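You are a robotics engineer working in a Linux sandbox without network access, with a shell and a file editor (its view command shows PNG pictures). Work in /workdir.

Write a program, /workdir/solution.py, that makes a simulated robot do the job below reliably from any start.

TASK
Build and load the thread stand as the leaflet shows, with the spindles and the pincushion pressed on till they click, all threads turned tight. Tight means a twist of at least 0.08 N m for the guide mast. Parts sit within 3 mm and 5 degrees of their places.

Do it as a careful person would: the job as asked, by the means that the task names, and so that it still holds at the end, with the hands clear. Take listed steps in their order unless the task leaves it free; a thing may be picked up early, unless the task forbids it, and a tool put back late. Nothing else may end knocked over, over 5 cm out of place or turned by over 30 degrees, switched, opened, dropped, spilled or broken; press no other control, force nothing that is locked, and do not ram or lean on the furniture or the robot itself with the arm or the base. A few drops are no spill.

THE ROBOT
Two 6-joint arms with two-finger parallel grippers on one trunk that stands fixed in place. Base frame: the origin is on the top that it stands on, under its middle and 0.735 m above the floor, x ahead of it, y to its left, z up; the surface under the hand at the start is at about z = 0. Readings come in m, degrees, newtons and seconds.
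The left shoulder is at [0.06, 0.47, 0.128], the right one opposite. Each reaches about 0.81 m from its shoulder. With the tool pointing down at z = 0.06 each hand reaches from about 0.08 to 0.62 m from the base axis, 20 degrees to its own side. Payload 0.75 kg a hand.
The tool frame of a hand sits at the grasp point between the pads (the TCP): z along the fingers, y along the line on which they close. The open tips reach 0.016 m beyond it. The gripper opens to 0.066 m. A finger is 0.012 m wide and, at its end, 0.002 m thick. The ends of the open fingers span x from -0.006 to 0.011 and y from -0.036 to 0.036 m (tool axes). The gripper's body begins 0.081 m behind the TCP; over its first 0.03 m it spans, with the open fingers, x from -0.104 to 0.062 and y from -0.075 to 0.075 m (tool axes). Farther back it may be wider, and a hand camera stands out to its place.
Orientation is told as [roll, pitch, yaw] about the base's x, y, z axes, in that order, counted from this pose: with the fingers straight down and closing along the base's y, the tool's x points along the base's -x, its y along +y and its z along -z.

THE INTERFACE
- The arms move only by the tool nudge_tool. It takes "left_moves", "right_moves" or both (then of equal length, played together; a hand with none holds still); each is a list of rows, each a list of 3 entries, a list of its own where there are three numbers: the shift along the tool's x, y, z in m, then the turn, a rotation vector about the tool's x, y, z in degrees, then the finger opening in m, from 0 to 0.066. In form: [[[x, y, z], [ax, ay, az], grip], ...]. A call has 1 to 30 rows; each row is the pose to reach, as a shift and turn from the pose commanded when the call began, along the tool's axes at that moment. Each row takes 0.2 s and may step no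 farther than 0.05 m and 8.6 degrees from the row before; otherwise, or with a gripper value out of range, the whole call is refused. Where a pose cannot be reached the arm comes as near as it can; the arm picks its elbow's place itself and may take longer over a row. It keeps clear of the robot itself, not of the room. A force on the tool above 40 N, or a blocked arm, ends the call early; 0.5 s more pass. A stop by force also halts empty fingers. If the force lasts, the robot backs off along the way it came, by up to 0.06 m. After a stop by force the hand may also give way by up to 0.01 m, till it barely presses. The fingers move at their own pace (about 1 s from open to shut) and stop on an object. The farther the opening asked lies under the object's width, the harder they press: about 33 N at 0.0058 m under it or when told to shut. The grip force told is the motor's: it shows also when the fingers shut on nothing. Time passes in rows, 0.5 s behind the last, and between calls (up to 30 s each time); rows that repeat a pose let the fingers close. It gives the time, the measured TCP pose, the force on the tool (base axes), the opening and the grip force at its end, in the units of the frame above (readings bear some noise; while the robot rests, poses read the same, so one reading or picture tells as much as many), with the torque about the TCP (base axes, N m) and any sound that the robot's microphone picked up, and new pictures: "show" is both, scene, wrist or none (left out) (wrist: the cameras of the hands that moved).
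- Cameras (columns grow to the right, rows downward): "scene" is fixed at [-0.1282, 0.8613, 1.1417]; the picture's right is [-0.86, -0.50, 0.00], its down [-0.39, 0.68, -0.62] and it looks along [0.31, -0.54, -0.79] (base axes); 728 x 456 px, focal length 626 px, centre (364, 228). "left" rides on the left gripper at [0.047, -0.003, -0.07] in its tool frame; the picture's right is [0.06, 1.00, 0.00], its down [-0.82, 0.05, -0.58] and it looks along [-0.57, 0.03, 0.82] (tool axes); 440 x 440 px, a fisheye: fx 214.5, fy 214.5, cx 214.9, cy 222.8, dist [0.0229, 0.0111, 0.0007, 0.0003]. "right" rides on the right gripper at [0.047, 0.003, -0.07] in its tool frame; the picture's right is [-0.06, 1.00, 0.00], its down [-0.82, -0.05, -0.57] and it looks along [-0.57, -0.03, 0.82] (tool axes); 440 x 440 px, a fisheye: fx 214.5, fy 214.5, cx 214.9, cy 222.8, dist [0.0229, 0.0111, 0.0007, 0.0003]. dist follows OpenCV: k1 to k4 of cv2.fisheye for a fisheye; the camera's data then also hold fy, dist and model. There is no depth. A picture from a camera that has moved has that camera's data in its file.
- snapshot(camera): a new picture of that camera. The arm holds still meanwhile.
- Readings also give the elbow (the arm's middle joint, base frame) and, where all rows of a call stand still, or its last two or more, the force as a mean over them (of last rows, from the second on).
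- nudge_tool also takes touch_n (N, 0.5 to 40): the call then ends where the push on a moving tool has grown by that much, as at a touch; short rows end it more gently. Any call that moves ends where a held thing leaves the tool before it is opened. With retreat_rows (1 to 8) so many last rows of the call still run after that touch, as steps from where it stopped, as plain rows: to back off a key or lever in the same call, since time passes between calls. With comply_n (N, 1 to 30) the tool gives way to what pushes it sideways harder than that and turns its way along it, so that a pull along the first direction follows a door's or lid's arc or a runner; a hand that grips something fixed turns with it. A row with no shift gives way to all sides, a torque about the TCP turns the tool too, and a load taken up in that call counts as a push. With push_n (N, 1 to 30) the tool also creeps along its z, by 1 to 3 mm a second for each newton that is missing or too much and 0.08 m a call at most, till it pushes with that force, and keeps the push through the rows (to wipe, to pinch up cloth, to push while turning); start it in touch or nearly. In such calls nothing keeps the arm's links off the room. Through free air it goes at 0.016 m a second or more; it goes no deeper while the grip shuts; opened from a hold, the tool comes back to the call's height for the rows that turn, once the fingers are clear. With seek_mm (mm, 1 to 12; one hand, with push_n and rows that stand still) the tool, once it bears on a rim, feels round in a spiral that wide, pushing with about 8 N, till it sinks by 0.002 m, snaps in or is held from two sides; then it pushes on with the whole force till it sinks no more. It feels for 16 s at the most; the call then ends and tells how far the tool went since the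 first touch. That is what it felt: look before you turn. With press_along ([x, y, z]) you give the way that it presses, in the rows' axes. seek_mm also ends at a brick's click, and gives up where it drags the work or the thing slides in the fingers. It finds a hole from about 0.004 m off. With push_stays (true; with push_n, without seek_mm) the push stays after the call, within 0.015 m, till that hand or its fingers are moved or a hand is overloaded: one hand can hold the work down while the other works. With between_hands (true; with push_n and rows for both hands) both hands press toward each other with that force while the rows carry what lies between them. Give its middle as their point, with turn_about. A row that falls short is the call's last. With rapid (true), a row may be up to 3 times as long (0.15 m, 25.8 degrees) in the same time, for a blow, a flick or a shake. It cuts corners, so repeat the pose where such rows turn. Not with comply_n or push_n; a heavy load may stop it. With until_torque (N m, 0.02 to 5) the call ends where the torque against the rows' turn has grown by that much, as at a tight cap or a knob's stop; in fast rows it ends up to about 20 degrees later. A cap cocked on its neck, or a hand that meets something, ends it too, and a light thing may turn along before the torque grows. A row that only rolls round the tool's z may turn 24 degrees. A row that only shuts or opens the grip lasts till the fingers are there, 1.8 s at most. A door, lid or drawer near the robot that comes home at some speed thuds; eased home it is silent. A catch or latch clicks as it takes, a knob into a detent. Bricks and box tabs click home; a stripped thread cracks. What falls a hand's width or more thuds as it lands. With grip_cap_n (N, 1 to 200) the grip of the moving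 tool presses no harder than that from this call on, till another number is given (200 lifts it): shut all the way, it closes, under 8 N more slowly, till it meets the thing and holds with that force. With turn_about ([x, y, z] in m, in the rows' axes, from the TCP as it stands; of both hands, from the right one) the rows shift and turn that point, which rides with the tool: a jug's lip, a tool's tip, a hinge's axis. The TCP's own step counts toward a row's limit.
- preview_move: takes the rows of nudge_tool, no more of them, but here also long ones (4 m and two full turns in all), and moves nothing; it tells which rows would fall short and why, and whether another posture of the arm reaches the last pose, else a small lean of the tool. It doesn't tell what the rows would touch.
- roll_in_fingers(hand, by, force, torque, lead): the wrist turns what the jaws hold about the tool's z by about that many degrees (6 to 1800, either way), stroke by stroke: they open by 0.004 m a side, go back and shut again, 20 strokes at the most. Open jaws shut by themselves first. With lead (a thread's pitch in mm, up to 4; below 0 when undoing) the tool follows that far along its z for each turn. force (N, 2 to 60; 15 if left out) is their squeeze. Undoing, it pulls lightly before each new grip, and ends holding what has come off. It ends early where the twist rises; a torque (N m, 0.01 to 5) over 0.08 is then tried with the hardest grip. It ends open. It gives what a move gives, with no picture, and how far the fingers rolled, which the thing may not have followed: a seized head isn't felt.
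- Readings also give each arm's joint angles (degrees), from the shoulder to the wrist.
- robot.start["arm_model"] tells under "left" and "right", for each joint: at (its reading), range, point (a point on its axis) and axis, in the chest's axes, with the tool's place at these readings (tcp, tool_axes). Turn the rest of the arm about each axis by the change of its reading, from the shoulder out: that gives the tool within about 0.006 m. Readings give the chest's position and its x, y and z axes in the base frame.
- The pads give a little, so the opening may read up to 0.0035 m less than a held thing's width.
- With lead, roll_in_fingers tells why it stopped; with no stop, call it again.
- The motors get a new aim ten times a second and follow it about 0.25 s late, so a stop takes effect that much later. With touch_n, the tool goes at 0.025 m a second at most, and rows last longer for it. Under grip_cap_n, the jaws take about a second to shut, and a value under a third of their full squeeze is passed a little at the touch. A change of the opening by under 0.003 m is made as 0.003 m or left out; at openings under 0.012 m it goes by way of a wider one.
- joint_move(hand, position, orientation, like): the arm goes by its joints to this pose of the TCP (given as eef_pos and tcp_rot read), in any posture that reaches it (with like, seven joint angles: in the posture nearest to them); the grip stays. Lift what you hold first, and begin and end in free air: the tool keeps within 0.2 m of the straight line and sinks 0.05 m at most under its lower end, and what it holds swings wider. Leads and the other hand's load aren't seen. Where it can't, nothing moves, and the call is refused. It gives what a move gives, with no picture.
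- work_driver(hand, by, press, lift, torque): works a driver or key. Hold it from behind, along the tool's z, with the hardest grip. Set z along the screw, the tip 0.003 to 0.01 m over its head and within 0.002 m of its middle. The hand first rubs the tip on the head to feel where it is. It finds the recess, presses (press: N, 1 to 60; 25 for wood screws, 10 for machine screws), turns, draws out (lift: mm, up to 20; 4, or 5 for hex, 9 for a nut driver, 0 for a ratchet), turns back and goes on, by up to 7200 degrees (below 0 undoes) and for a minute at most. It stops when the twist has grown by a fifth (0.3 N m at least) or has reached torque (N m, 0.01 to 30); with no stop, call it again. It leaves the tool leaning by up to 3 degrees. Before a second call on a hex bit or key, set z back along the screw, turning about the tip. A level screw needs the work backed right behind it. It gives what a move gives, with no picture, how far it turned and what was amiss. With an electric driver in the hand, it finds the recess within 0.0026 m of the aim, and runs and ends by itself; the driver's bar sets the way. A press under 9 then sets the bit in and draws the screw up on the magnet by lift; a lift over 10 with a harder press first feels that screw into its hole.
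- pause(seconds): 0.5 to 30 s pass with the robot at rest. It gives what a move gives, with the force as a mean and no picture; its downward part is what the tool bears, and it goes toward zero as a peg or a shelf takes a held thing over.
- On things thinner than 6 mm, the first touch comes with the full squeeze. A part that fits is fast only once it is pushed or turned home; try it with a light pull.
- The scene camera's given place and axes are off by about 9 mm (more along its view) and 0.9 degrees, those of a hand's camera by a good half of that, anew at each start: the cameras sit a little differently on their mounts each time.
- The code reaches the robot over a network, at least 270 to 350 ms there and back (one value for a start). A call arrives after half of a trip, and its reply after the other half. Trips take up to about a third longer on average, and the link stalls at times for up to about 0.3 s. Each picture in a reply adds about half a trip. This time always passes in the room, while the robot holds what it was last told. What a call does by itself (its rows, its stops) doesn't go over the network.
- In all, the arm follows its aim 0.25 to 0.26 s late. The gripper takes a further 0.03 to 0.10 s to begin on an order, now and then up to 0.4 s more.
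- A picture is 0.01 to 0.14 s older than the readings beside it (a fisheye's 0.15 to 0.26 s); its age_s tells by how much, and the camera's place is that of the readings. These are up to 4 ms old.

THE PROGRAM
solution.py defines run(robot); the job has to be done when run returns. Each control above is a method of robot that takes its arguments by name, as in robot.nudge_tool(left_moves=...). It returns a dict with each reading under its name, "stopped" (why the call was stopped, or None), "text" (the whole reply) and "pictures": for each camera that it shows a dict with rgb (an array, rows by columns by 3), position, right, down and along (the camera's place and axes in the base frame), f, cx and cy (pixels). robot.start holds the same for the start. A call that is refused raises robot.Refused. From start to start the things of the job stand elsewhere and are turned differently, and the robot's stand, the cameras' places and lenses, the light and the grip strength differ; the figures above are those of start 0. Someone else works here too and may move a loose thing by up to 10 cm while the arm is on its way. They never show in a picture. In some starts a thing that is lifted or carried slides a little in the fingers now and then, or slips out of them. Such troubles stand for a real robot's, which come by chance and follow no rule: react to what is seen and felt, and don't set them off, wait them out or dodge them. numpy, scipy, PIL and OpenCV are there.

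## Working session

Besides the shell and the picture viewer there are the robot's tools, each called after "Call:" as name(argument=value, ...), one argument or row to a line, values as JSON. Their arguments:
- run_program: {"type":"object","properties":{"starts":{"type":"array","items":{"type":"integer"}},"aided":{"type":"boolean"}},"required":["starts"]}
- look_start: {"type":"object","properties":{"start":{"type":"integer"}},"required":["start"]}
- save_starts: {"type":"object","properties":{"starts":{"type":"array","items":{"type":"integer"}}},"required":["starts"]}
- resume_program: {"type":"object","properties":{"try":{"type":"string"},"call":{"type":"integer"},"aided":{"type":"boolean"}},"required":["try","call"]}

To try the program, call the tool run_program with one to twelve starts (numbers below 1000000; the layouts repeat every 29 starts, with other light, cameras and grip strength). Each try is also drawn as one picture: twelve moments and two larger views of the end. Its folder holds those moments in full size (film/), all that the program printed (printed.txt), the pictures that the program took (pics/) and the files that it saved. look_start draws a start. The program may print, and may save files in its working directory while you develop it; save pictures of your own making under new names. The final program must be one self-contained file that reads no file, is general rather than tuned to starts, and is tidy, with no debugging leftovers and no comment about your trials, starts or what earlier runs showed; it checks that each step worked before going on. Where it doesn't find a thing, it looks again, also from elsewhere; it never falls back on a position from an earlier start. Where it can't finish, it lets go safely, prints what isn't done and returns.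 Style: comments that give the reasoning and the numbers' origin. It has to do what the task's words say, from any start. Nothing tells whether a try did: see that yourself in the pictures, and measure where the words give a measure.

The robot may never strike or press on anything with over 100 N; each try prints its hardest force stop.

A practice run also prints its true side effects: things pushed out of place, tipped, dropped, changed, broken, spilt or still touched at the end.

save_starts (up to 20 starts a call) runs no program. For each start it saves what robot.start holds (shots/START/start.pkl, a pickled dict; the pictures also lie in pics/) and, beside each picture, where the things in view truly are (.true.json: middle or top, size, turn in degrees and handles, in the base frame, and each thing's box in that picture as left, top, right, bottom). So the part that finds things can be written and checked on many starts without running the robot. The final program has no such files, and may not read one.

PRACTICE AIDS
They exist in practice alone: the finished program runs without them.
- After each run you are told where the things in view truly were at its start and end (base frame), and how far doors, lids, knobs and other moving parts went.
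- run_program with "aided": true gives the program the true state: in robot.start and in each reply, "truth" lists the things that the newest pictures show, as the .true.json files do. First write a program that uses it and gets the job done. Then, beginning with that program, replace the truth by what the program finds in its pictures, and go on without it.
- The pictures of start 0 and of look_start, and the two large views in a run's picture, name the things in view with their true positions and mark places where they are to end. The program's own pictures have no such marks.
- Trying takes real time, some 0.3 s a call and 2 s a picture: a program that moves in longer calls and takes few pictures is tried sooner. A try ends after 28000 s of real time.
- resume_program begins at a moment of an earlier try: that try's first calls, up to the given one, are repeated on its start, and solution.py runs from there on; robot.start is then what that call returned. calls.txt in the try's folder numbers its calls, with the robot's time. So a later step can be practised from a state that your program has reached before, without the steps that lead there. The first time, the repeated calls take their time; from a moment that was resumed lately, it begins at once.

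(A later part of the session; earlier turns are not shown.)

```bash
cd /workdir && ls && wc -l src/*.py
```

```text
V.pkl
__pycache__
bak
cal.pkl
dev.py
dry.py
dryall.sh
ed.py
found.pkl
geo.py
inhand025.pkl
mont.py
parts025.pkl
pics
runs
shots
sol_main.py
solution.py
src
start0
surv.pkl
t1.py
t10.py
t11.py
t12.py
t13.py
t14.py
t15.py
t16.py
t17.py
t18.py
t19.py
t2.py
t20.py
t21.py
t22.py
t23.py
t24.py
t25.py
t26.py
t27.py
t28.py
t29.py
t3.py
t30.py
t31.py
t32.py
t4.py
t40.py
t41.py
t42.py
t43.py
t44.py
t45.py
t46.py
t47.py
t48.py
t5.py
t50.py
t51.py
t52.py
t53.py
t54.py
t55.py
t56.py
t57.py
t58.py
t59.py
t6.py
t60.py
t61.py
t62.py
t7.py
t8.py
t9.py
tools_sum.py
tr.sh
v
vis.py
xp.py
   153 src/p1_geometry.py
   253 src/p2_edges.py
    52 src/p2b_shapes.py
   149 src/p3_calibration.py
   149 src/p4_motion.py
   128 src/p5_parts.py
   280 src/p6_finding.py
   369 src/p7_planning.py
   336 src/p8_handling.py
   271 src/p9_job.py
  2140 total
```

```bash
cd /workdir && cat dev.py && cat src/p1_geometry.py && cat ed.py && cat tr.sh
```

```text
"""development helpers: load the parts, draw fits"""
import glob,sys,pickle,time,os
os.environ['OMP_NUM_THREADS']='1'; os.environ['OPENBLAS_NUM_THREADS']='1'
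for _f in sorted(glob.glob('/workdir/src/p*.py')): exec(compile(open(_f).read(),_f,'exec'),globals())
np.set_printoptions(precision=2,suppress=True,linewidth=200)
def overlay(view,items,k=2,crop=None,mask=False,gamma=.75):
    """items: (pose in world, outline)"""
    im=cv2.resize(view.rgb,None,fx=k,fy=k,interpolation=cv2.INTER_CUBIC); im=np.uint8(255*(im/255)**gamma)
    if mask: m=cv2.resize(view.free,None,fx=k,fy=k,interpolation=cv2.INTER_NEAREST)==0; im[m,2]=np.minimum(im[m,2],215)+40
    for M,outline in items:
        C=inverse(view.camera)@M; E=outline(inverse(C)[:3,3]); uv=view.project(apply(C,E[:,:3])); ok=view.shows(uv)
        if not ok.any(): continue
        st,_=edge_profiles(view,C,outline,2); d,h=nearest_edges(st,2)
        for q,g in zip(uv[ok],(h>EDGE_FLOOR)&(abs(d)<1)):
            cv2.circle(im,tuple(np.int32((q+.5)*k*16-8)),14,(0,255,0) if g else (255,0,0),-1,cv2.LINE_AA,4)
    if crop is not None: x,y,w=[int(c*k) for c in crop]; im=cv2.getRectSubPix(im,(2*w,2*w),(x,y))
    return im
def sheet(ims,cols,out='/workdir/v/m.png'):
    h=max(i.shape[0] for i in ims); w=max(i.shape[1] for i in ims)
    ims=[cv2.copyMakeBorder(np.ascontiguousarray(i),0,h-i.shape[0],0,w-i.shape[1],0) for i in ims]
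    while len(ims)%cols: ims.append(np.zeros_like(ims[0]))
    cv2.imwrite(out,np.vstack([np.hstack(ims[i:i+cols]) for i in range(0,len(ims),cols)])[:,:,::-1])

# ---------------- harness
import copy,json
class Spy:
    """wraps the robot: counts and logs calls (without pixels), keeps the truth"""
    def __init__(s,robot,n=0,verbose=True):
        s.r=robot; s.start=robot.start; s.n=n; s.Refused=robot.Refused; s.truth={}; s.verbose=verbose
        s.f=open('log.pkl','wb'); s.t=open('trace.txt','w'); s.rec('start',{},robot.start)
    def rec(s,name,k,r):
        q=dict(r); q.pop('arm_model',None)
        q['pictures']={c:dict(p,rgb=cv2.imencode('.png',p['rgb'])[1]) for c,p in (r.get('pictures') or {}).items()}
        pickle.dump((s.n,name,k,q),s.f); s.f.flush()
        txt=' '.join(l for l in r.get('text','').split('\n') if not l.startswith(('left_','right_','chest','t:','left joints allow','right joints allow','stops so far','hardest press')))
        kk={a:(len(b) if a.endswith('moves') else b) for a,b in k.items()}
        h='left' if 'left_moves' in k or k.get('hand')=='left' else 'right'
        rd='' if 't' not in r else 't%.1f %s %s F%s T%s w%.1f f%.0f'%(r['t'],np.array(r[h+'_eef_pos'])*1e3,r[h+'_tcp_rot'],r[h+'_ft_force'],r[h+'_wrist_torque'],r[h+'_width']*1e3,r[h+'_finger_force'])
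        print(s.n,name,kk,rd,'STOP:'+r['stopped'] if r.get('stopped') else '',txt if name!='snapshot' else '',file=s.t,flush=True)
    def note(s,*a): print('  #',*a,file=s.t,flush=True)
    def __getattr__(s,name):
        f=getattr(s.r,name)
        def g(**k):
            r=f(**k); s.n+=1; s.rec(name,k,r); return r
        return g
def read_log(folder):
    f=open(folder+'/log.pkl','rb'); L=[]
    while True:
        try: n,name,k,r=pickle.load(f)
        except EOFError: return L
        for p in r['pictures'].values(): p['rgb']=cv2.imdecode(p['rgb'],1)
        L.append((n,name,k,r))
def save(rig,name,**extra):
    r=rig.robot; rig.robot=None; rep=rig.reply; rig.reply={k:v for k,v in rep.items() if k not in('pictures','arm_model')}
    pickle.dump((r.n,rig,extra),open(f'cp_{name}.pkl','wb')); rig.robot=r; rig.reply=rep; r.note('checkpoint',name,r.n)
def load(robot,path):
    n,rig,extra=pickle.load(open('/workdir/runs/'+path,'rb')); rig.robot=Spy(robot,n); rig.reply.update(robot.start); return rig,extra
def start_no(): return int(os.getcwd().split('start')[-1])
def truth0(s):
    allt={}
    for c in ['scene','left','right']:
        for t in json.load(open(f'/workdir/shots/{s%29}/pics/000_{c}.true.json'))['things']: allt[(t['name'],tuple(t['centre']))]=t
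    return [t for k,t in sorted(allt.items())]
def side_view(v,origin,xdir,ydir,xr,yr,k=6,grid=10,gamma=.7):
    """rectify onto a plane: ranges in mm, k px/mm, y up"""
    xs=np.arange(xr[0],xr[1],1/k); ys=np.arange(yr[1],yr[0],-1/k); X,Y=np.meshgrid(xs,ys)
    uv=v.pixels(np.array(origin)+MM*(X[...,None]*np.array(xdir)+Y[...,None]*np.array(ydir))).astype(np.float32)
    im=cv2.remap(v.rgb,uv[...,0],uv[...,1],cv2.INTER_CUBIC); im=np.uint8(255*(im/255)**gamma); o=im.copy()
    for x in range(int(np.ceil(xr[0]/grid))*grid,xr[1],grid): c=int((x-xr[0])*k); cv2.line(o,(c,0),(c,9999),(0,255,255),1); cv2.putText(im,str(x),(c+2,12),0,.35,(255,255,0))
    for y in range(int(np.ceil(yr[0]/grid))*grid,yr[1],grid): c=int((yr[1]-y)*k); cv2.line(o,(0,c),(9999,c),(0,255,255),1); cv2.putText(im,str(y),(0,c-2),0,.35,(255,255,0))
    return cv2.addWeighted(im,.8,o,.2,0)
def survey_log(s,run='020'):
    L=read_log(f'/workdir/runs/{run}_start{s}'); cal=Calibration(L[0][3]); V=[]; rep=dict(L[0][3])
    for n,name,k,r in L[1:]:
        rep.update(r)
        if name=='snapshot' and k['camera']!='scene': h=k['camera']; v=View(h,r['pictures'][h],rep[h+'_width'],cal.mount[h]); cal.locate(v); V.append(v)
    return cal,V
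SURVEYS=(0,1,2,6,7,11,13,16,22,24,26,28)

# ---------------- running the job in practice
import traceback
def hook(spy):
    def debug(*a):
        if a[0] in('step','trouble'):
            save(a[1],f'{a[0]}{a[2]}_{spy.n}')
        elif a[0]=='picture':
            _,view,M,kind=a; im=overlay(view,[(M,kind.outline)],k=2)
            cv2.imwrite(f'ov_{spy.n:04d}_{kind.name.replace(" ","_")}.jpg',im[:,:,::-1])
        elif a[0]=='learn': spy.note(*a)
    return debug
def main(robot,resume=None,until=None):
    global DEBUG
    t0=time.process_time()
    if resume:
        b,extra=load(robot,resume)
    else: b=Builder(Spy(robot))
    DEBUG=hook(b.robot)
    try:
        if not resume:
            b.search(b.survey()); save(b,f'found_{b.robot.n}')
        if until: del STEPS[until:]
        b.build(); print('DONE')
    except Trouble as t: print('GAVE UP',t)
    except Exception: print(traceback.format_exc()[-900:])
    print('calls',b.robot.n,'cpu %.0f'%(time.process_time()-t0),'t',b.reply['t'])
import copyreg
def kind_by_name(n): return next(k for k in [*PARTS,PLATE,EASEL,POST,HAND,FOOT] if k.name==n)
copyreg.pickle(Kind,lambda k:(kind_by_name,(k.name,)))
class End(Exception): pass
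class Replay:
    """gives the recorded replies of a try, whatever is asked"""
    Refused=End
    def __init__(s,folder,n=0,stop=10**9,quiet=True):
        s.L=read_log('/workdir/runs/'+folder); s.start=s.L[0][3]; s.L=[e for e in s.L[1:] if e[0]>n]; s.n=n; s.stop=stop; s.quiet=quiet
    def note(s,*a):
        if not s.quiet: print('  #',*a)
    def __getattr__(s,name):
        def g(**k):
            if not s.L or s.n>=s.stop: raise End()
            s.n,nm,kk,r=s.L.pop(0); assert nm==name,(s.n,nm,name); return r
        return g
def views_from(b,folder,calls):
    """views of recorded snapshots, located with b's calibration"""
    rep={}; V=[]
    for n,name,k,r in read_log('/workdir/runs/'+folder):
        rep.update(r)
        if name=='snapshot' and n in calls:
            h=k['camera']; v=View(h,r['pictures'][h],rep[h+'_width'],b.calibration.mount[h]); v.white=b.white[h]; b.calibration.locate(v); v.n=n; V.append(v)
    return V
def cp(path):
    return pickle.load(open(glob.glob('/workdir/runs/'+path)[-1],'rb'))[1]
import contextlib
import copy
import itertools
from collections import namedtuple

import cv2
import numpy as np
from scipy.ndimage import gaussian_filter, gaussian_filter1d, maximum_filter1d
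from scipy.spatial.transform import Rotation

cv2.setNumThreads(1)

# ----------------------------------------------------------------------------
# Rigid motions. A pose is a 4 x 4 matrix; lengths are in m, angles in radians.
# ----------------------------------------------------------------------------
MM = 1e-3
DEG = np.pi / 180
EX, EY, UP = np.eye(3)


class Trouble(Exception):
    """A step did not work; the text says what was seen or felt."""


def unit(v):
    return np.asarray(v, float) / (np.linalg.norm(v, axis=-1, keepdims=True) + 1e-12)


def norm(v):
    return float(np.linalg.norm(v))


def wrap(angle):
    return (angle + np.pi) % (2 * np.pi) - np.pi


def turn(vector):
    """The rotation matrix of a rotation vector."""
    return cv2.Rodrigues(np.array(vector, float).reshape(3, 1))[0]


def turn_vector(rotation):
    return Rotation.from_matrix(rotation).as_rotvec()


def turn_onto(a, b):
    """The shortest rotation that takes direction a to direction b."""
    axis = np.cross(a, b)
    if norm(axis) < 1e-9:
        axis = 1e-12 * np.cross(a, EX if abs(a[0]) < 0.9 else EY)
    return turn(axis / norm(axis) * np.arctan2(norm(axis), np.dot(a, b)))


def angle_between(a, b):
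    return float(np.arccos(np.clip(unit(a) @ unit(b), -1, 1)))


def pose(position=(0, 0, 0), rotation=np.eye(3)):
    matrix = np.eye(4)
    matrix[:3, :3], matrix[:3, 3] = rotation, position
    return matrix


def flat_pose(x, y, yaw, z=0.0):
    return pose((x, y, z), turn(yaw * UP))


def yaw_of(matrix):
    return float(np.arctan2(matrix[1, 0], matrix[0, 0]))


def inverse(matrix):
    return pose(-matrix[:3, :3].T @ matrix[:3, 3], matrix[:3, :3].T)


def apply(matrix, points):
    return np.asarray(points) @ matrix[:3, :3].T + matrix[:3, 3]


def shifted(matrix, shift):
    return pose(shift) @ matrix


def from_twist(twist):
    return pose(twist[:3], turn(twist[3:]))


def to_twist(matrix):
    return np.r_[matrix[:3, 3], turn_vector(matrix[:3, :3])]


def between(a, b, step=0.02, step_angle=6 * DEG):
    """Poses along the straight way from a (left out) to b."""
    twist = to_twist(inverse(a) @ b)
    count = int(np.ceil(max(norm(twist[:3]) / step, norm(twist[3:]) / step_angle, 1e-6)))
    return [a @ from_twist(twist * (i + 1) / count) for i in range(count)]


TOOL_DOWN = np.diag([-1.0, 1.0, -1.0])  # the tool's axes at roll, pitch, yaw = 0


def tool_axes(yaw, lean=0.0):
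    """Fingers down, the camera looking toward yaw; lean > 0 swings the tips that way."""
    return turn(yaw * UP) @ turn(-lean * EY) @ TOOL_DOWN


# ----------------------------------------------------------------------------
# The arm's kinematics; the link lengths are those of robot.start["arm_model"].
# ----------------------------------------------------------------------------
UPPER_ARM = np.array([0.06, 0.0, 0.30])  # shoulder to elbow, with the shoulder at 0
FOREARM = 0.30
HAND_LENGTH = 0.20  # wrist to TCP
SHOULDER = {"left": np.array([0.06, 0.47, 0.128]), "right": np.array([0.06, -0.47, 0.128])}
SIDE = {"left": 1, "right": -1}


def about_y(angle):
    c, s = np.cos(angle), np.sin(angle)
    return np.array([[c, 0, s], [0, 1, 0], [-s, 0, c]])


def about_z(angle):
    c, s = np.cos(angle), np.sin(angle)
    return np.array([[c, -s, 0], [s, c, 0], [0, 0, 1]])


def forward(hand, q, stretch=(0.0, 0.0)):
    """The tool's pose at six joint angles; stretch lengthens the two long links."""
    sense = -SIDE[hand]
    axes = about_z(sense * q[0]) @ about_y(q[1])
    point = SHOULDER[hand] + axes @ (UPPER_ARM + stretch[0] * UP)
    axes = axes @ about_y(q[2])
    point = point + axes[:, 2] * (FOREARM + stretch[1])
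    axes = axes @ about_z(sense * q[3]) @ about_y(q[4]) @ about_z(sense * q[5])
    return pose(point + HAND_LENGTH * axes[:, 2], axes)


def joints_for(hand, tool):
    """The elbow-up joint angles for a tool pose; a pose out of reach gives the stretched arm."""
    sense, upper = -SIDE[hand], norm(UPPER_ARM)
    bend = np.arctan2(UPPER_ARM[0], UPPER_ARM[2])
    wrist = tool[:3, 3] - HAND_LENGTH * tool[:3, 2] - SHOULDER[hand]
    span = np.clip(norm(wrist), 0.05, upper + FOREARM - 1e-6)
    swing = np.arctan2(wrist[1], wrist[0])
    elbow = np.arccos((span**2 - upper**2 - FOREARM**2) / (2 * upper * FOREARM)) + bend
    shoulder = (np.arctan2(np.hypot(*wrist[:2]), wrist[2]) - bend
                - np.arccos((span**2 + upper**2 - FOREARM**2) / (2 * upper * span)))
    rest = (about_z(swing) @ about_y(shoulder + elbow)).T @ tool[:3, :3]
    return np.array([sense * swing, shoulder, elbow, sense * np.arctan2(rest[1, 2], rest[0, 2]),
                     np.arccos(np.clip(rest[2, 2], -1, 1)),
                     sense * np.arctan2(rest[2, 1], -rest[2, 0])])


def sub(p,a,b,c=None):
    p='/workdir/src/'+[f for f in __import__('os').listdir('/workdir/src') if f.startswith(p+'_')][0]; s=open(p).read()
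    if c is None: assert a in s,(p,a); s=s.replace(a,b)
    else: i=s.index(a); j=s.index(b,i) if b else len(s); s=s[:i]+c+s[j:]
    open(p,'w').write(s)
#!/bin/bash
# tr.sh run from to [all]: notes between two call numbers
awk -v a=$2 -v b=$3 -v all=$4 '/^[0-9]/{n=$1} n>=a && n<=b { if ($0 ~ /^  # learn/ && all!="all" && all!="learn") next; if ($0 ~ /^  #/) {sub(/^  # /,""); print n": "$0} else if (all=="all" || all=="calls" && $2!="snapshot" || $0 ~ /STOP/) print }' /workdir/runs/$1/trace.txt | sed 's/nudge_tool //; s/_moves.:/:/g; s/  */ /g; s/\[ /[/g' | cut -c1-${W:-190}
```

```bash
cd /workdir && cat src/p2_edges.py src/p2b_shapes.py src/p3_calibration.py
```

```text
# ----------------------------------------------------------------------------
# Pictures, and fitting the outlines of known shapes to their edges.
#
# An outline is an array with a row for each edge point, in the shape's frame:
# the point, the edge's direction, the outward direction, a weight for red, green
# and blue (the weighted colour rises outward), and 1 where it may also fall.
# ----------------------------------------------------------------------------
DARKER = (0.33, 0.33, 0.33, 0)
BRIGHTER = (-0.33, -0.33, -0.33, 0)
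ANY_SHADE = (0.33, 0.33, 0.33, 1)
PROFILE_STEP = 0.5  # px between the samples across an edge
EDGE_FLOOR = 0.02  # relative change per px that grain and soft shadows stay under
# Straight edges fit best with the lens's centre this many px off the given one.
CENTRE_OFFSET = np.array([-0.2, -0.9])


class View:
    """A hand camera's picture, with the readings that belong to it."""

    def __init__(self, hand, picture, width, nominal_mount):
        self.hand, self.width, self.rgb = hand, width, picture["rgb"]
        self.focal = np.array([picture["f"], picture["fy"]])
        self.centre = np.array([picture["cx"], picture["cy"]]) + CENTRE_OFFSET
        self.dist = np.array(picture["dist"])
        self.read = camera_of(picture) @ inverse(nominal_mount)
        self.joints = joints_for(hand, self.read)
        self.tool = self.camera = None  # true poses, set by the calibration
        self.jitter = np.eye(4)  # what the calibration's model leaves over in this picture
        self.free = np.ones(self.rgb.shape[:2], np.uint8)
        self.white = np.ones(3)

    def _radius_factor(self, angle):
        return 1 + angle**2 * np.polyval(self.dist[::-1], angle**2)

    def project(self, points):
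        """Pixels of points in the camera's frame (OpenCV's fisheye model)."""
        points = np.asarray(points, float)
        aside = np.hypot(points[..., 0], points[..., 1]) + 1e-12
        angle = np.arctan2(aside, points[..., 2])
        scale = angle * self._radius_factor(angle) / aside
        return points[..., :2] * scale[..., None] * self.focal + self.centre

    def pixels(self, points):
        return self.project(apply(inverse(self.camera), points))

    def ray(self, pixel):
        flat = (np.asarray(pixel, float) - self.centre) / self.focal
        angle = radius = norm(flat) + 1e-9
        for _ in range(8):
            angle = radius / self._radius_factor(angle)
        return self.camera[:3, :3] @ np.r_[flat / radius * np.sin(angle), np.cos(angle)]

    def at_height(self, pixel, z):
        ray = self.ray(pixel)
        return self.camera[:3, 3] + ray * (z - self.camera[2, 3]) / min(ray[2], -1e-3)

    def shows(self, pixels):
        """Which pixels lie in the picture and are not covered."""
        index = np.round(pixels).astype(int)
        limit = np.array(self.free.shape[::-1]) - 3
        inside = ((index >= 3) & (index < limit)).all(-1)
        index = np.clip(index, 0, limit)
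        return inside & (self.free[index[..., 1], index[..., 0]] > 0)

    def colours(self, pixels):
        grid = np.atleast_2d(pixels).astype(np.float32)
        grid = grid if grid.ndim == 3 else grid[None]
        found = cv2.remap(self.rgb.astype(np.float32), grid[..., 0], grid[..., 1],
                          cv2.INTER_LINEAR, borderMode=cv2.BORDER_REPLICATE)
        return found.reshape(np.shape(pixels)[:-1] + (3,))

    def uncover(self):
        """Everything inside the fisheye's image circle (67 degrees) counts as seen."""
        self.free[:] = 0
        cv2.circle(self.free, tuple(np.int32(self.centre)), int(1.17 * self.focal[0]), 1, -1)

    def cover_fingers(self):
        for side in (1, -1):
            corners = FINGER_SHADOW * [1, side, 1] + [0, side * self.width / 2, 0]
            rim = np.vstack([np.linspace(a, b, 10) for a, b in zip(corners, np.roll(corners, -1, 0))])
            cv2.fillPoly(self.free, [np.int32(np.round(self.pixels(apply(self.tool, rim))))], 0)

    def cover(self, points, free=0):
        """Leave out the part of the picture that the hull of these points takes up; or take it in."""
        local = apply(inverse(self.camera), points)
        local = local[local[:, 2] > 0]
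        if len(local) > 2:
            hull = cv2.convexHull(np.int32(np.round(self.project(local))))
            cv2.fillConvexPoly(self.free, hull, free)
            cv2.polylines(self.free, [hull], True, free, 15 if free else 3)


def camera_of(picture):
    u, _, v = np.linalg.svd(np.c_[picture["right"], picture["down"], picture["along"]])
    return pose(picture["position"], u @ v)


def line_edge(a, b, outward, look, count):
    a, b = np.array(a, float), np.array(b, float)
    points = a + (b - a) * ((np.arange(count) + 0.5) / count)[:, None]
    return np.hstack([points, np.tile(np.r_[unit(b - a), outward, look], (count, 1))])


def ring_edge(centre, radius, look, count):
    angle = np.arange(count) * 2 * np.pi / count
    outward = np.c_[np.cos(angle), np.sin(angle), 0 * angle]
    return np.hstack([centre + radius * outward, np.cross(UP, outward), outward,
                      np.tile(look, (count, 1))])


def slab_edges(eye, half, bottom, top, side_look, top_look, spacing):
    """A slab's silhouette: the lower edge of a side that faces the eye, else the upper one."""
    edges = []
    for axis, sign in itertools.product((0, 1), (1, -1)):
        outward, along = sign * np.eye(3)[axis], half[1 - axis] * np.eye(3)[1 - axis]
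        facing = sign * eye[axis] > half[axis]
        middle = half[axis] * outward + UP * (bottom if facing else top)
        edges.append(line_edge(middle - along, middle + along, outward, side_look if facing else top_look,
                               max(3, int(2 * half[1 - axis] / spacing))))
    return np.vstack(edges)


def any_shade(outline):
    """The outline for a close fit: a colour's edge lies inside a shaded or shiny rim."""
    return lambda eye: outline(eye) * np.r_[np.ones(12), 0] + np.r_[np.zeros(12), 1]


def edge_profiles(view, in_camera, outline, reach):
    """For the outline's visible points: how strongly the picture shows such an edge at each
    offset up to reach px, and how that offset changes with a twist of the shape."""
    edges = outline(inverse(in_camera)[:3, 3])
    edges = edges[view.shows(view.project(apply(in_camera, edges[:, :3])))]
    if not len(edges):
        return np.zeros((0, int(2 * reach / PROFILE_STEP) + 1)), np.zeros((0, 6))
    points, tiny = edges[:, :3], 1e-5
    pixel = view.project(apply(in_camera, points))
    slope = np.stack([view.project(apply(in_camera, points + tiny * e)) - pixel
                      for e in np.eye(3)], -1) / tiny
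    along = unit(np.einsum("nij,nj->ni", slope, edges[:, 3:6]))
    normal = along[:, ::-1] * [1, -1]
    normal *= np.sign(np.einsum("ni,nij,nj->n", normal, slope, edges[:, 6:9]))[:, None]
    by_shift = np.einsum("ni,nij->nj", normal, slope)
    margin = 4
    offsets = np.arange(-reach - margin, reach + margin + 0.01, PROFILE_STEP)
    grid = pixel[:, None] + offsets[:, None] * normal[:, None]
    samples = view.colours(np.vstack([grid + k * along[:, None] for k in (-1.2, 0, 1.2)]))
    samples = samples.reshape(3, len(points), -1, 3).mean(0) / view.white
    # Dividing by the local level makes an edge in shadow count as much as one in the light.
    change = (gaussian_filter1d(samples, 1.4, axis=1, order=1) / PROFILE_STEP
              / (gaussian_filter1d(samples.mean(2, keepdims=True), 8, axis=1) + 12))
    strength = np.einsum("nsc,nc->ns", change, edges[:, 9:12])
    strength = np.where(edges[:, 12:13] > 0, np.sqrt((change**2).mean(2)), strength) * view.shows(grid)
    cut = int(margin / PROFILE_STEP)
    return strength[:, cut:-cut], np.hstack([by_shift, np.cross(points, by_shift)])


def nearest_edges(strength, reach):
    """The offset and strength of each profile's best peak, nearer ones preferred."""
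    offsets = np.arange(-reach, reach + 0.01, PROFILE_STEP)
    peak = (strength[:, 1:-1] > strength[:, :-2]) & (strength[:, 1:-1] >= strength[:, 2:])
    merit = peak * np.maximum(strength[:, 1:-1], 0) * np.exp(-(offsets[1:-1] / reach) ** 2)
    rows, best = np.arange(len(strength)), merit.argmax(1) + 1
    a, b, c = (strength[rows, best + k] for k in (-1, 0, 1))
    found = merit.max(1) > 0
    fine = np.where(found, (a - c) / np.minimum(2 * (a - 2 * b + c), -1e-9), 0)
    return offsets[best] + PROFILE_STEP * fine, b * found


Fit = namedtuple("Fit", "z weight found seen")


def fit_outlines(pairs, place, size, search=True):
    """Find the unknowns z (a priori standard normal) for which the outlines lie on the edges.

    pairs are (view, outline); place(z) gives each shape's pose in its view's camera frame.
    Gives z, its inverse covariance, and for each pair how many points were found and seen.
    """
    def linearise(z):
        poses, tiny = place(z), 1e-3
        back = [inverse(p) for p in poses]
        steps = np.array([[b @ p for b, p in zip(back, place(z + tiny * e))] for e in np.eye(size)])
        twists = np.concatenate([steps[..., :3, 3], steps[..., [2, 0, 1], [1, 2, 0]]], -1)
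        return twists.transpose(1, 2, 0) / tiny

    def measure(z, reach):
        parts = [edge_profiles(view, p, outline, reach) for (view, outline), p in zip(pairs, place(z))]
        owner = np.concatenate([np.full(len(s), i) for i, (s, _) in enumerate(parts)]).astype(int)
        return (np.vstack([s for s, _ in parts]),
                np.vstack([j @ t for (_, j), t in zip(parts, twists)]), owner)

    z = np.zeros(size)
    twists = linearise(z)
    for spread in (1.0, 0.3) if search else ():
        _, jacobian, _ = measure(z, 1)
        if len(jacobian) < 6:
            break
        doubt = spread * np.percentile(np.linalg.norm(jacobian, axis=1), 80)
        if doubt < 1.2:
            break
        reach = int(np.clip(2.5 * doubt, 4, 45))
        strength, jacobian, _ = measure(z, reach)
        z = z + search_edges(strength, jacobian, reach, z, spread)
        twists = linearise(z) if spread == 1.0 else twists
    for reach in (4, 3, 2):
        strength, jacobian, owner = measure(z, reach)
        offset, height = nearest_edges(strength, reach)
        trust, step = np.clip(height / EDGE_FLOOR - 1, 0, 2) / 2, np.zeros(size)
        for scale in (0.6 * reach, 0.4 * reach, 0.8):
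            # Neighbouring points err alike, so each counts as if it were 0.7 px uncertain.
            weight = trust / (1 + ((offset - jacobian @ step) / scale) ** 2) ** 2 / 0.7**2
            normal = jacobian.T @ (jacobian * weight[:, None]) + np.eye(size)
            step = np.linalg.solve(normal, jacobian.T @ (weight * offset) - z)
        z = z + step
    good = (trust > 0) & (abs(offset - jacobian @ step) < 1.0)
    return Fit(z, normal, np.bincount(owner, good, len(pairs)), np.bincount(owner, None, len(pairs)))


def rough_merits(view, poses, edges):
    """From 0 to 1 for each of many poses in the camera's frame: how well these edge points lie,
    to within a few pixels, on edges that run their way."""
    rgb = np.float32(view.rgb / view.white)
    level = cv2.GaussianBlur(rgb.mean(2), (0, 0), 4) + 12
    down, right = (gaussian_filter(rgb, (0.8, 0.8, 0), order=order) for order in ((1, 0, 0), (0, 1, 0)))
    # Doubling a slope's angle makes rising and falling edges alike.
    slopes = gaussian_filter(((right + 1j * down) ** 2).mean(2) / level**2, 1.2)
    pixel, ahead = (view.project(points @ poses[:, :3, :3].transpose(0, 2, 1) + poses[:, None, :3, 3])
                    for points in (edges[:, :3], edges[:, :3] + 1e-4 * edges[:, 3:6]))
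    column, row = np.moveaxis(np.clip(pixel.round().astype(int), 0, len(slopes) - 1), -1, 0)
    across = -(slopes[row, column] / np.exp(2j * np.angle((ahead - pixel) @ [1, 1j]))).real
    return np.where(view.shows(pixel), np.tanh(np.sqrt(np.maximum(across, 0)) / (2 * EDGE_FLOOR)), 0.4).mean(1)


def search_edges(strength, jacobian, reach, z, spread):
    """The step of z that puts the most points on an edge, by ever narrower random trials."""
    rng = np.random.default_rng(0)
    _, gain, ways = np.linalg.svd(jacobian, full_matrices=False)
    ways = ways[: max(1, int((gain > 0.5 * np.sqrt(len(jacobian))).sum()))]
    moves, rows = jacobian @ ways.T, np.arange(len(jacobian))
    merit = np.tanh(np.maximum(strength, 0) / (3 * EDGE_FLOOR))
    mean, factor = np.zeros(len(ways)), spread * np.eye(len(ways))
    for _ in range(7):
        blur = max(1.0, 0.3 * np.median(np.linalg.norm(moves @ factor, axis=1)) / PROFILE_STEP)
        soft = gaussian_filter1d(maximum_filter1d(merit, int(blur) | 1, axis=1), 0.6 * blur, axis=1)
        soft[:, [0, -1]] = 0
        trials = mean + rng.standard_normal((800, len(ways))) @ factor.T
        index = np.clip(((trials @ moves.T + reach) / PROFILE_STEP + 0.5).astype(int), 0, soft.shape[1] - 1)
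        score = 60 * soft[rows, index].mean(1) - 0.5 * ((trials @ ways + z) ** 2).sum(1)
        best = trials[np.argsort(-score)[:30]]
        mean = best.mean(0)
        factor = np.linalg.cholesky(1.4 * np.atleast_2d(np.cov(best.T)) + 1e-8 * np.eye(len(ways)))
    return mean @ ways


class Round:
    """A turned shape: (radius, height) corners in mm from the foot up, and how its
    silhouette looks. rings are further circles in it: (radius, height, look)."""

    def __init__(self, profile, look, rings=(), spacing=2.5):
        corners = MM * np.array([(0, profile[0][1]), *profile, (0, profile[-1][1])], float)
        self.radii, self.heights = corners.T
        self.look, self.spacing = look, spacing * MM
        rise = unit(np.diff(corners, axis=0))
        self.normals = np.c_[rise[:, 1], -rise[:, 0]]  # of each face: outward and upward parts
        # Each convex corner is a circle, of which a stretch can be part of the silhouette.
        circles = [(self._circle(*corners[i + 1], look), self.normals[i], self.normals[i + 1])
                   for i in range(len(rise) - 1)
                   if rise[i, 0] * rise[i + 1, 1] - rise[i, 1] * rise[i + 1, 0] > 1e-3]
        self.circles = np.vstack([points for points, _, _ in circles])
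        self.faces = [np.vstack([c[0][:, 6:9] * c[k][0] + UP * c[k][1] for c in circles]) for k in (1, 2)]
        self.rings = np.vstack([np.zeros((0, 13))] + [self._circle(MM * r, MM * z, ring_look)
                                                      for r, z, ring_look in rings])

    def _circle(self, radius, height, look):
        return ring_edge(height * UP, radius, look, max(12, int(2 * np.pi * radius / self.spacing)))

    def radius_at(self, height):
        return np.interp(height, self.heights + 1e-9 * np.arange(len(self.heights)), self.radii, 0, 0)

    def _hidden(self, points, eye, beyond):
        """Whether the shape lies before these points, or with beyond, anywhere on their rays."""
        steps = 3 * self.radii.max() * np.linspace(-1 if beyond else 0.02, 1, 41) ** 3
        probes = points[:, None] + steps[:, None] * unit(eye - points)[:, None]
        return (np.hypot(probes[..., 0], probes[..., 1]) < self.radius_at(probes[..., 2]) - 0.3 * MM).any(1)

    def outline(self, eye):
        rim = self.circles.copy()
        facing = [((eye - rim[:, :3]) * normals).sum(1) for normals in self.faces]
        rim[:, 6:9] = unit(self.faces[0] * abs(facing[1])[:, None] + self.faces[1] * abs(facing[0])[:, None])
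        edges = [rim[facing[0] * facing[1] < 0]]
        bearing, distance = np.arctan2(eye[1], eye[0]), np.hypot(eye[0], eye[1]) + 1e-9
        for i, (outward, upward) in enumerate(self.normals):
            radii, heights = self.radii[i:i + 2], self.heights[i:i + 2]
            count = int(round(np.hypot(np.ptp(radii), np.ptp(heights)) / self.spacing))
            if outward < 0.05 or not count:
                continue
            cosine = (radii[0] - upward / outward * (eye[2] - heights[0])) / distance
            for side in (1, -1) if abs(cosine) < 1 else ():
                radial = about_z(bearing + side * np.arccos(cosine))[:, 0]
                ends = radii[:, None] * radial + heights[:, None] * UP
                edges.append(line_edge(*ends, outward * radial + upward * UP, self.look, min(count, 14)))
        edges = np.vstack(edges)
        edges = edges[~self._hidden(edges[:, :3], eye, True)]
        return np.vstack([edges, self.rings[~self._hidden(self.rings[:, :3], eye, False)]])


# ----------------------------------------------------------------------------
# Calibration: one Kalman filter for both arms' errors, the cameras' mounts, the
# mat and the stand's base plate. Every picture that shows them improves it.
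# ----------------------------------------------------------------------------
# The mat and the plate, measured in rectified pictures. The plate's x runs along it
# toward the pincushion's peg, its y from the bobbin pins toward the masts' studs.
MAT_HALF = np.array([0.429, 0.169])
MAT_TOP = 0.009
TABLE_HALF = np.array([0.615, 0.39])  # the mat lies within 0.01 m of the middle of a top 0.01 m larger
PLATE_HALF = np.array([0.130, 0.065])
PLATE_TOP = 0.014
HOLES = [np.array([x, 0.0, PLATE_TOP]) for x in (-0.068, 0.0, 0.068)]
HOLE_RADIUS = 0.004
PINS = [np.array([x, -0.0465, PLATE_TOP]) for x in (-0.068, 0.0, 0.068)]
STUDS = [np.array([x, 0.047, PLATE_TOP]) for x in (-0.110, 0.110)]
PEG = np.array([0.110, -0.043, PLATE_TOP])
STUD_SHAPE = Round([(2.8, 0), (2.8, 8), (2, 9)], (-1.5, 0.6, 0.6, 0), spacing=2)
PEG_SHAPE = Round([(4, 0), (4, 9)], (-0.8, 0.2, 0.5, 0), spacing=2)

# A finger's edges as its camera sees them (tool frame, y from the pad's face), triangulated
# from pictures at several openings; and a loose rim round all that the finger covers.
FINGER_EDGES = [((8.27, 2.27, 15), (15.27, 18.0, -20), (0, 1, 1), 14),
                ((8, 0.12, 15.84), (0, 0.12, 15.84), (0, -1, 0), 5),
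                ((-2.1, 0.25, 14), (-21.6, 5.58, -40), (0, -1, 0), 16)]
FINGER_SHADOW = MM * np.array([[9.5, -1, 17], [-3, -1, 17], [-37, 8.5, -80], [-37, 120, -80],
                               [30, 120, -50], [26, 40, -38], [17, 19, -19], [9.5, 3, 17]])


def finger_outline(width):
    edges = [line_edge((MM * np.array(a) + width / 2 * EY) * [1, side, 1],
                       (MM * np.array(b) + width / 2 * EY) * [1, side, 1],
                       np.array(outward) * [1, side, 1], DARKER, count)
             for a, b, outward, count in FINGER_EDGES for side in (1, -1)]
    return lambda eye: np.vstack(edges)


def mat_outline(eye):
    return slab_edges(eye, MAT_HALF, -MAT_TOP, 0, DARKER, DARKER, 0.015)


def plate_outline(eye):
    # The plate is told by its blue-green tint, which the shadow beside it lacks.
    edges = [slab_edges(eye, PLATE_HALF, 0, PLATE_TOP, (1.6, -0.65, -0.65, 0), (2, -1, -1, 0), 0.006)]
    edges += [ring_edge(hole, HOLE_RADIUS, DARKER, 10) for hole in HOLES]
    for place, shape in ((STUDS[0], STUD_SHAPE), (STUDS[1], STUD_SHAPE), (PEG, PEG_SHAPE)):
        edges.append(shape.outline(eye - place) + np.r_[place, np.zeros(10)])
    return np.vstack(edges)


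class Calibration:
    # For each arm: six joint offsets, the shoulder's place, two link lengths, the camera's
    # mount. The spreads follow the task's figures (2 to 6 degrees at the tool; a camera some
    # 5 mm and 0.5 degrees off, more along its view).
    ARM_SPREAD = np.r_[DEG * np.array([1.3, 0.8, 0.8, 2.5, 2.0, 2.5]), [1.2 * MM] * 5,
                       MM * np.array([4, 4, 9]), [0.35 * DEG] * 3]
    ARM = {"left": slice(0, 17), "right": slice(17, 34)}
    FLAT = {"mat": slice(34, 37), "plate": slice(37, 40)}  # x, y, yaw
    # What no model explains of one reading: the encoders' steps and the gears' play.
    JITTER = np.r_[[0.5 * MM] * 3, [0.12 * DEG] * 3]

    def __init__(self, start):
        self.state = np.zeros(40)
        self.covariance = np.diag(np.r_[self.ARM_SPREAD, self.ARM_SPREAD, [1e-6] * 6] ** 2)
        self.mount = {hand: inverse(tool_reading(start, hand)) @ camera_of(start["pictures"][hand])
                      for hand in SIDE}

    def tool(self, hand, joints, state=None):
        """Where the tool truly is when the joints read so."""
        errors = (self.state if state is None else state)[self.ARM[hand]]
        return shifted(forward(hand, joints + errors[:6], errors[9:11]), errors[6:9])

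    def joints(self, hand, tool):
        """What the joints read when the tool truly is there."""
        errors = self.state[self.ARM[hand]]
        aim = shifted(tool, -errors[6:9])
        joints = joints_for(hand, aim)
        stretch = forward(hand, joints, errors[9:11])[:3, 3] - forward(hand, joints)[:3, 3]
        return joints_for(hand, shifted(aim, -stretch)) - errors[:6]

    def camera_in_tool(self, hand, state=None):
        errors = (self.state if state is None else state)[self.ARM[hand]]
        return self.mount[hand] @ from_twist(errors[11:])

    def frame(self, name, state=None):
        return flat_pose(*(self.state if state is None else state)[self.FLAT[name]], MAT_TOP)

    def locate(self, view):
        """Give a view the poses that the readings and the calibration so far tell."""
        view.tool = self.tool(view.hand, view.joints) @ view.jitter
        view.camera = view.tool @ self.camera_in_tool(view.hand)
        view.uncover()
        view.cover_fingers()

    def doubt(self, name, shift, angle, guess=None):
        """Admit that the mat or the plate may have moved so far, or start from a new guess."""
        part = self.FLAT[name]
        if guess is not None:
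            self.state[part] = guess
            self.covariance[part, :] = self.covariance[:, part] = 0
        self.covariance[part, part] += np.diag([shift, shift, angle]) ** 2

    def _absorb(self, fit, factor):
        size = len(self.state)
        self.state = self.state + factor @ fit.z[:size]
        self.covariance = factor @ np.linalg.inv(fit.weight)[:size, :size] @ factor.T

    def learn_mount(self, views):
        """Place a camera on its hand by where it sees the fingers."""
        factor = np.linalg.cholesky(self.covariance)
        for view in views:
            view.uncover()
        fit = fit_outlines(
            [(view, finger_outline(view.width)) for view in views],
            lambda z: [inverse(self.camera_in_tool(views[0].hand, self.state + factor @ z))] * len(views),
            len(self.state))
        good = fit.found.sum() > 0.75 * fit.seen.sum()
        if good:
            self._absorb(fit, factor)
        for view in views:
            self.locate(view)
        return good

    def learn(self, view, names):
        """Refine the filter and the view's pose by the mat, the plate or both in it, unless
        the picture lacks most of their edges. Gives how many edge points of each it found."""
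        factor, size = np.linalg.cholesky(self.covariance), len(self.state)

        def place(z):
            state = self.state + factor @ z[:size]
            tool = self.tool(view.hand, view.joints, state) @ from_twist(self.JITTER * z[size:])
            world = inverse(tool @ self.camera_in_tool(view.hand, state))
            return [world @ self.frame(name, state) for name in names]

        outlines = {"mat": mat_outline, "plate": plate_outline}
        fit = fit_outlines([(view, outlines[name]) for name in names], place, size + 6)
        if DEBUG: DEBUG('learn', names, fit.found, fit.seen, '%.1f' % norm(fit.z))
        if fit.found.sum() < 20 or (fit.found < 0.5 * fit.seen - 6).any() or norm(fit.z) > 7:
            return np.zeros(len(names))
        view.jitter = from_twist(self.JITTER * fit.z[size:])
        self._absorb(fit, factor)
        self.locate(view)
        return fit.found


def tool_reading(reply, hand):
    rotation = Rotation.from_euler("xyz", reply[hand + "_tcp_rot"], degrees=True).as_matrix()
    return pose(reply[hand + "_eef_pos"], rotation @ TOOL_DOWN)
```

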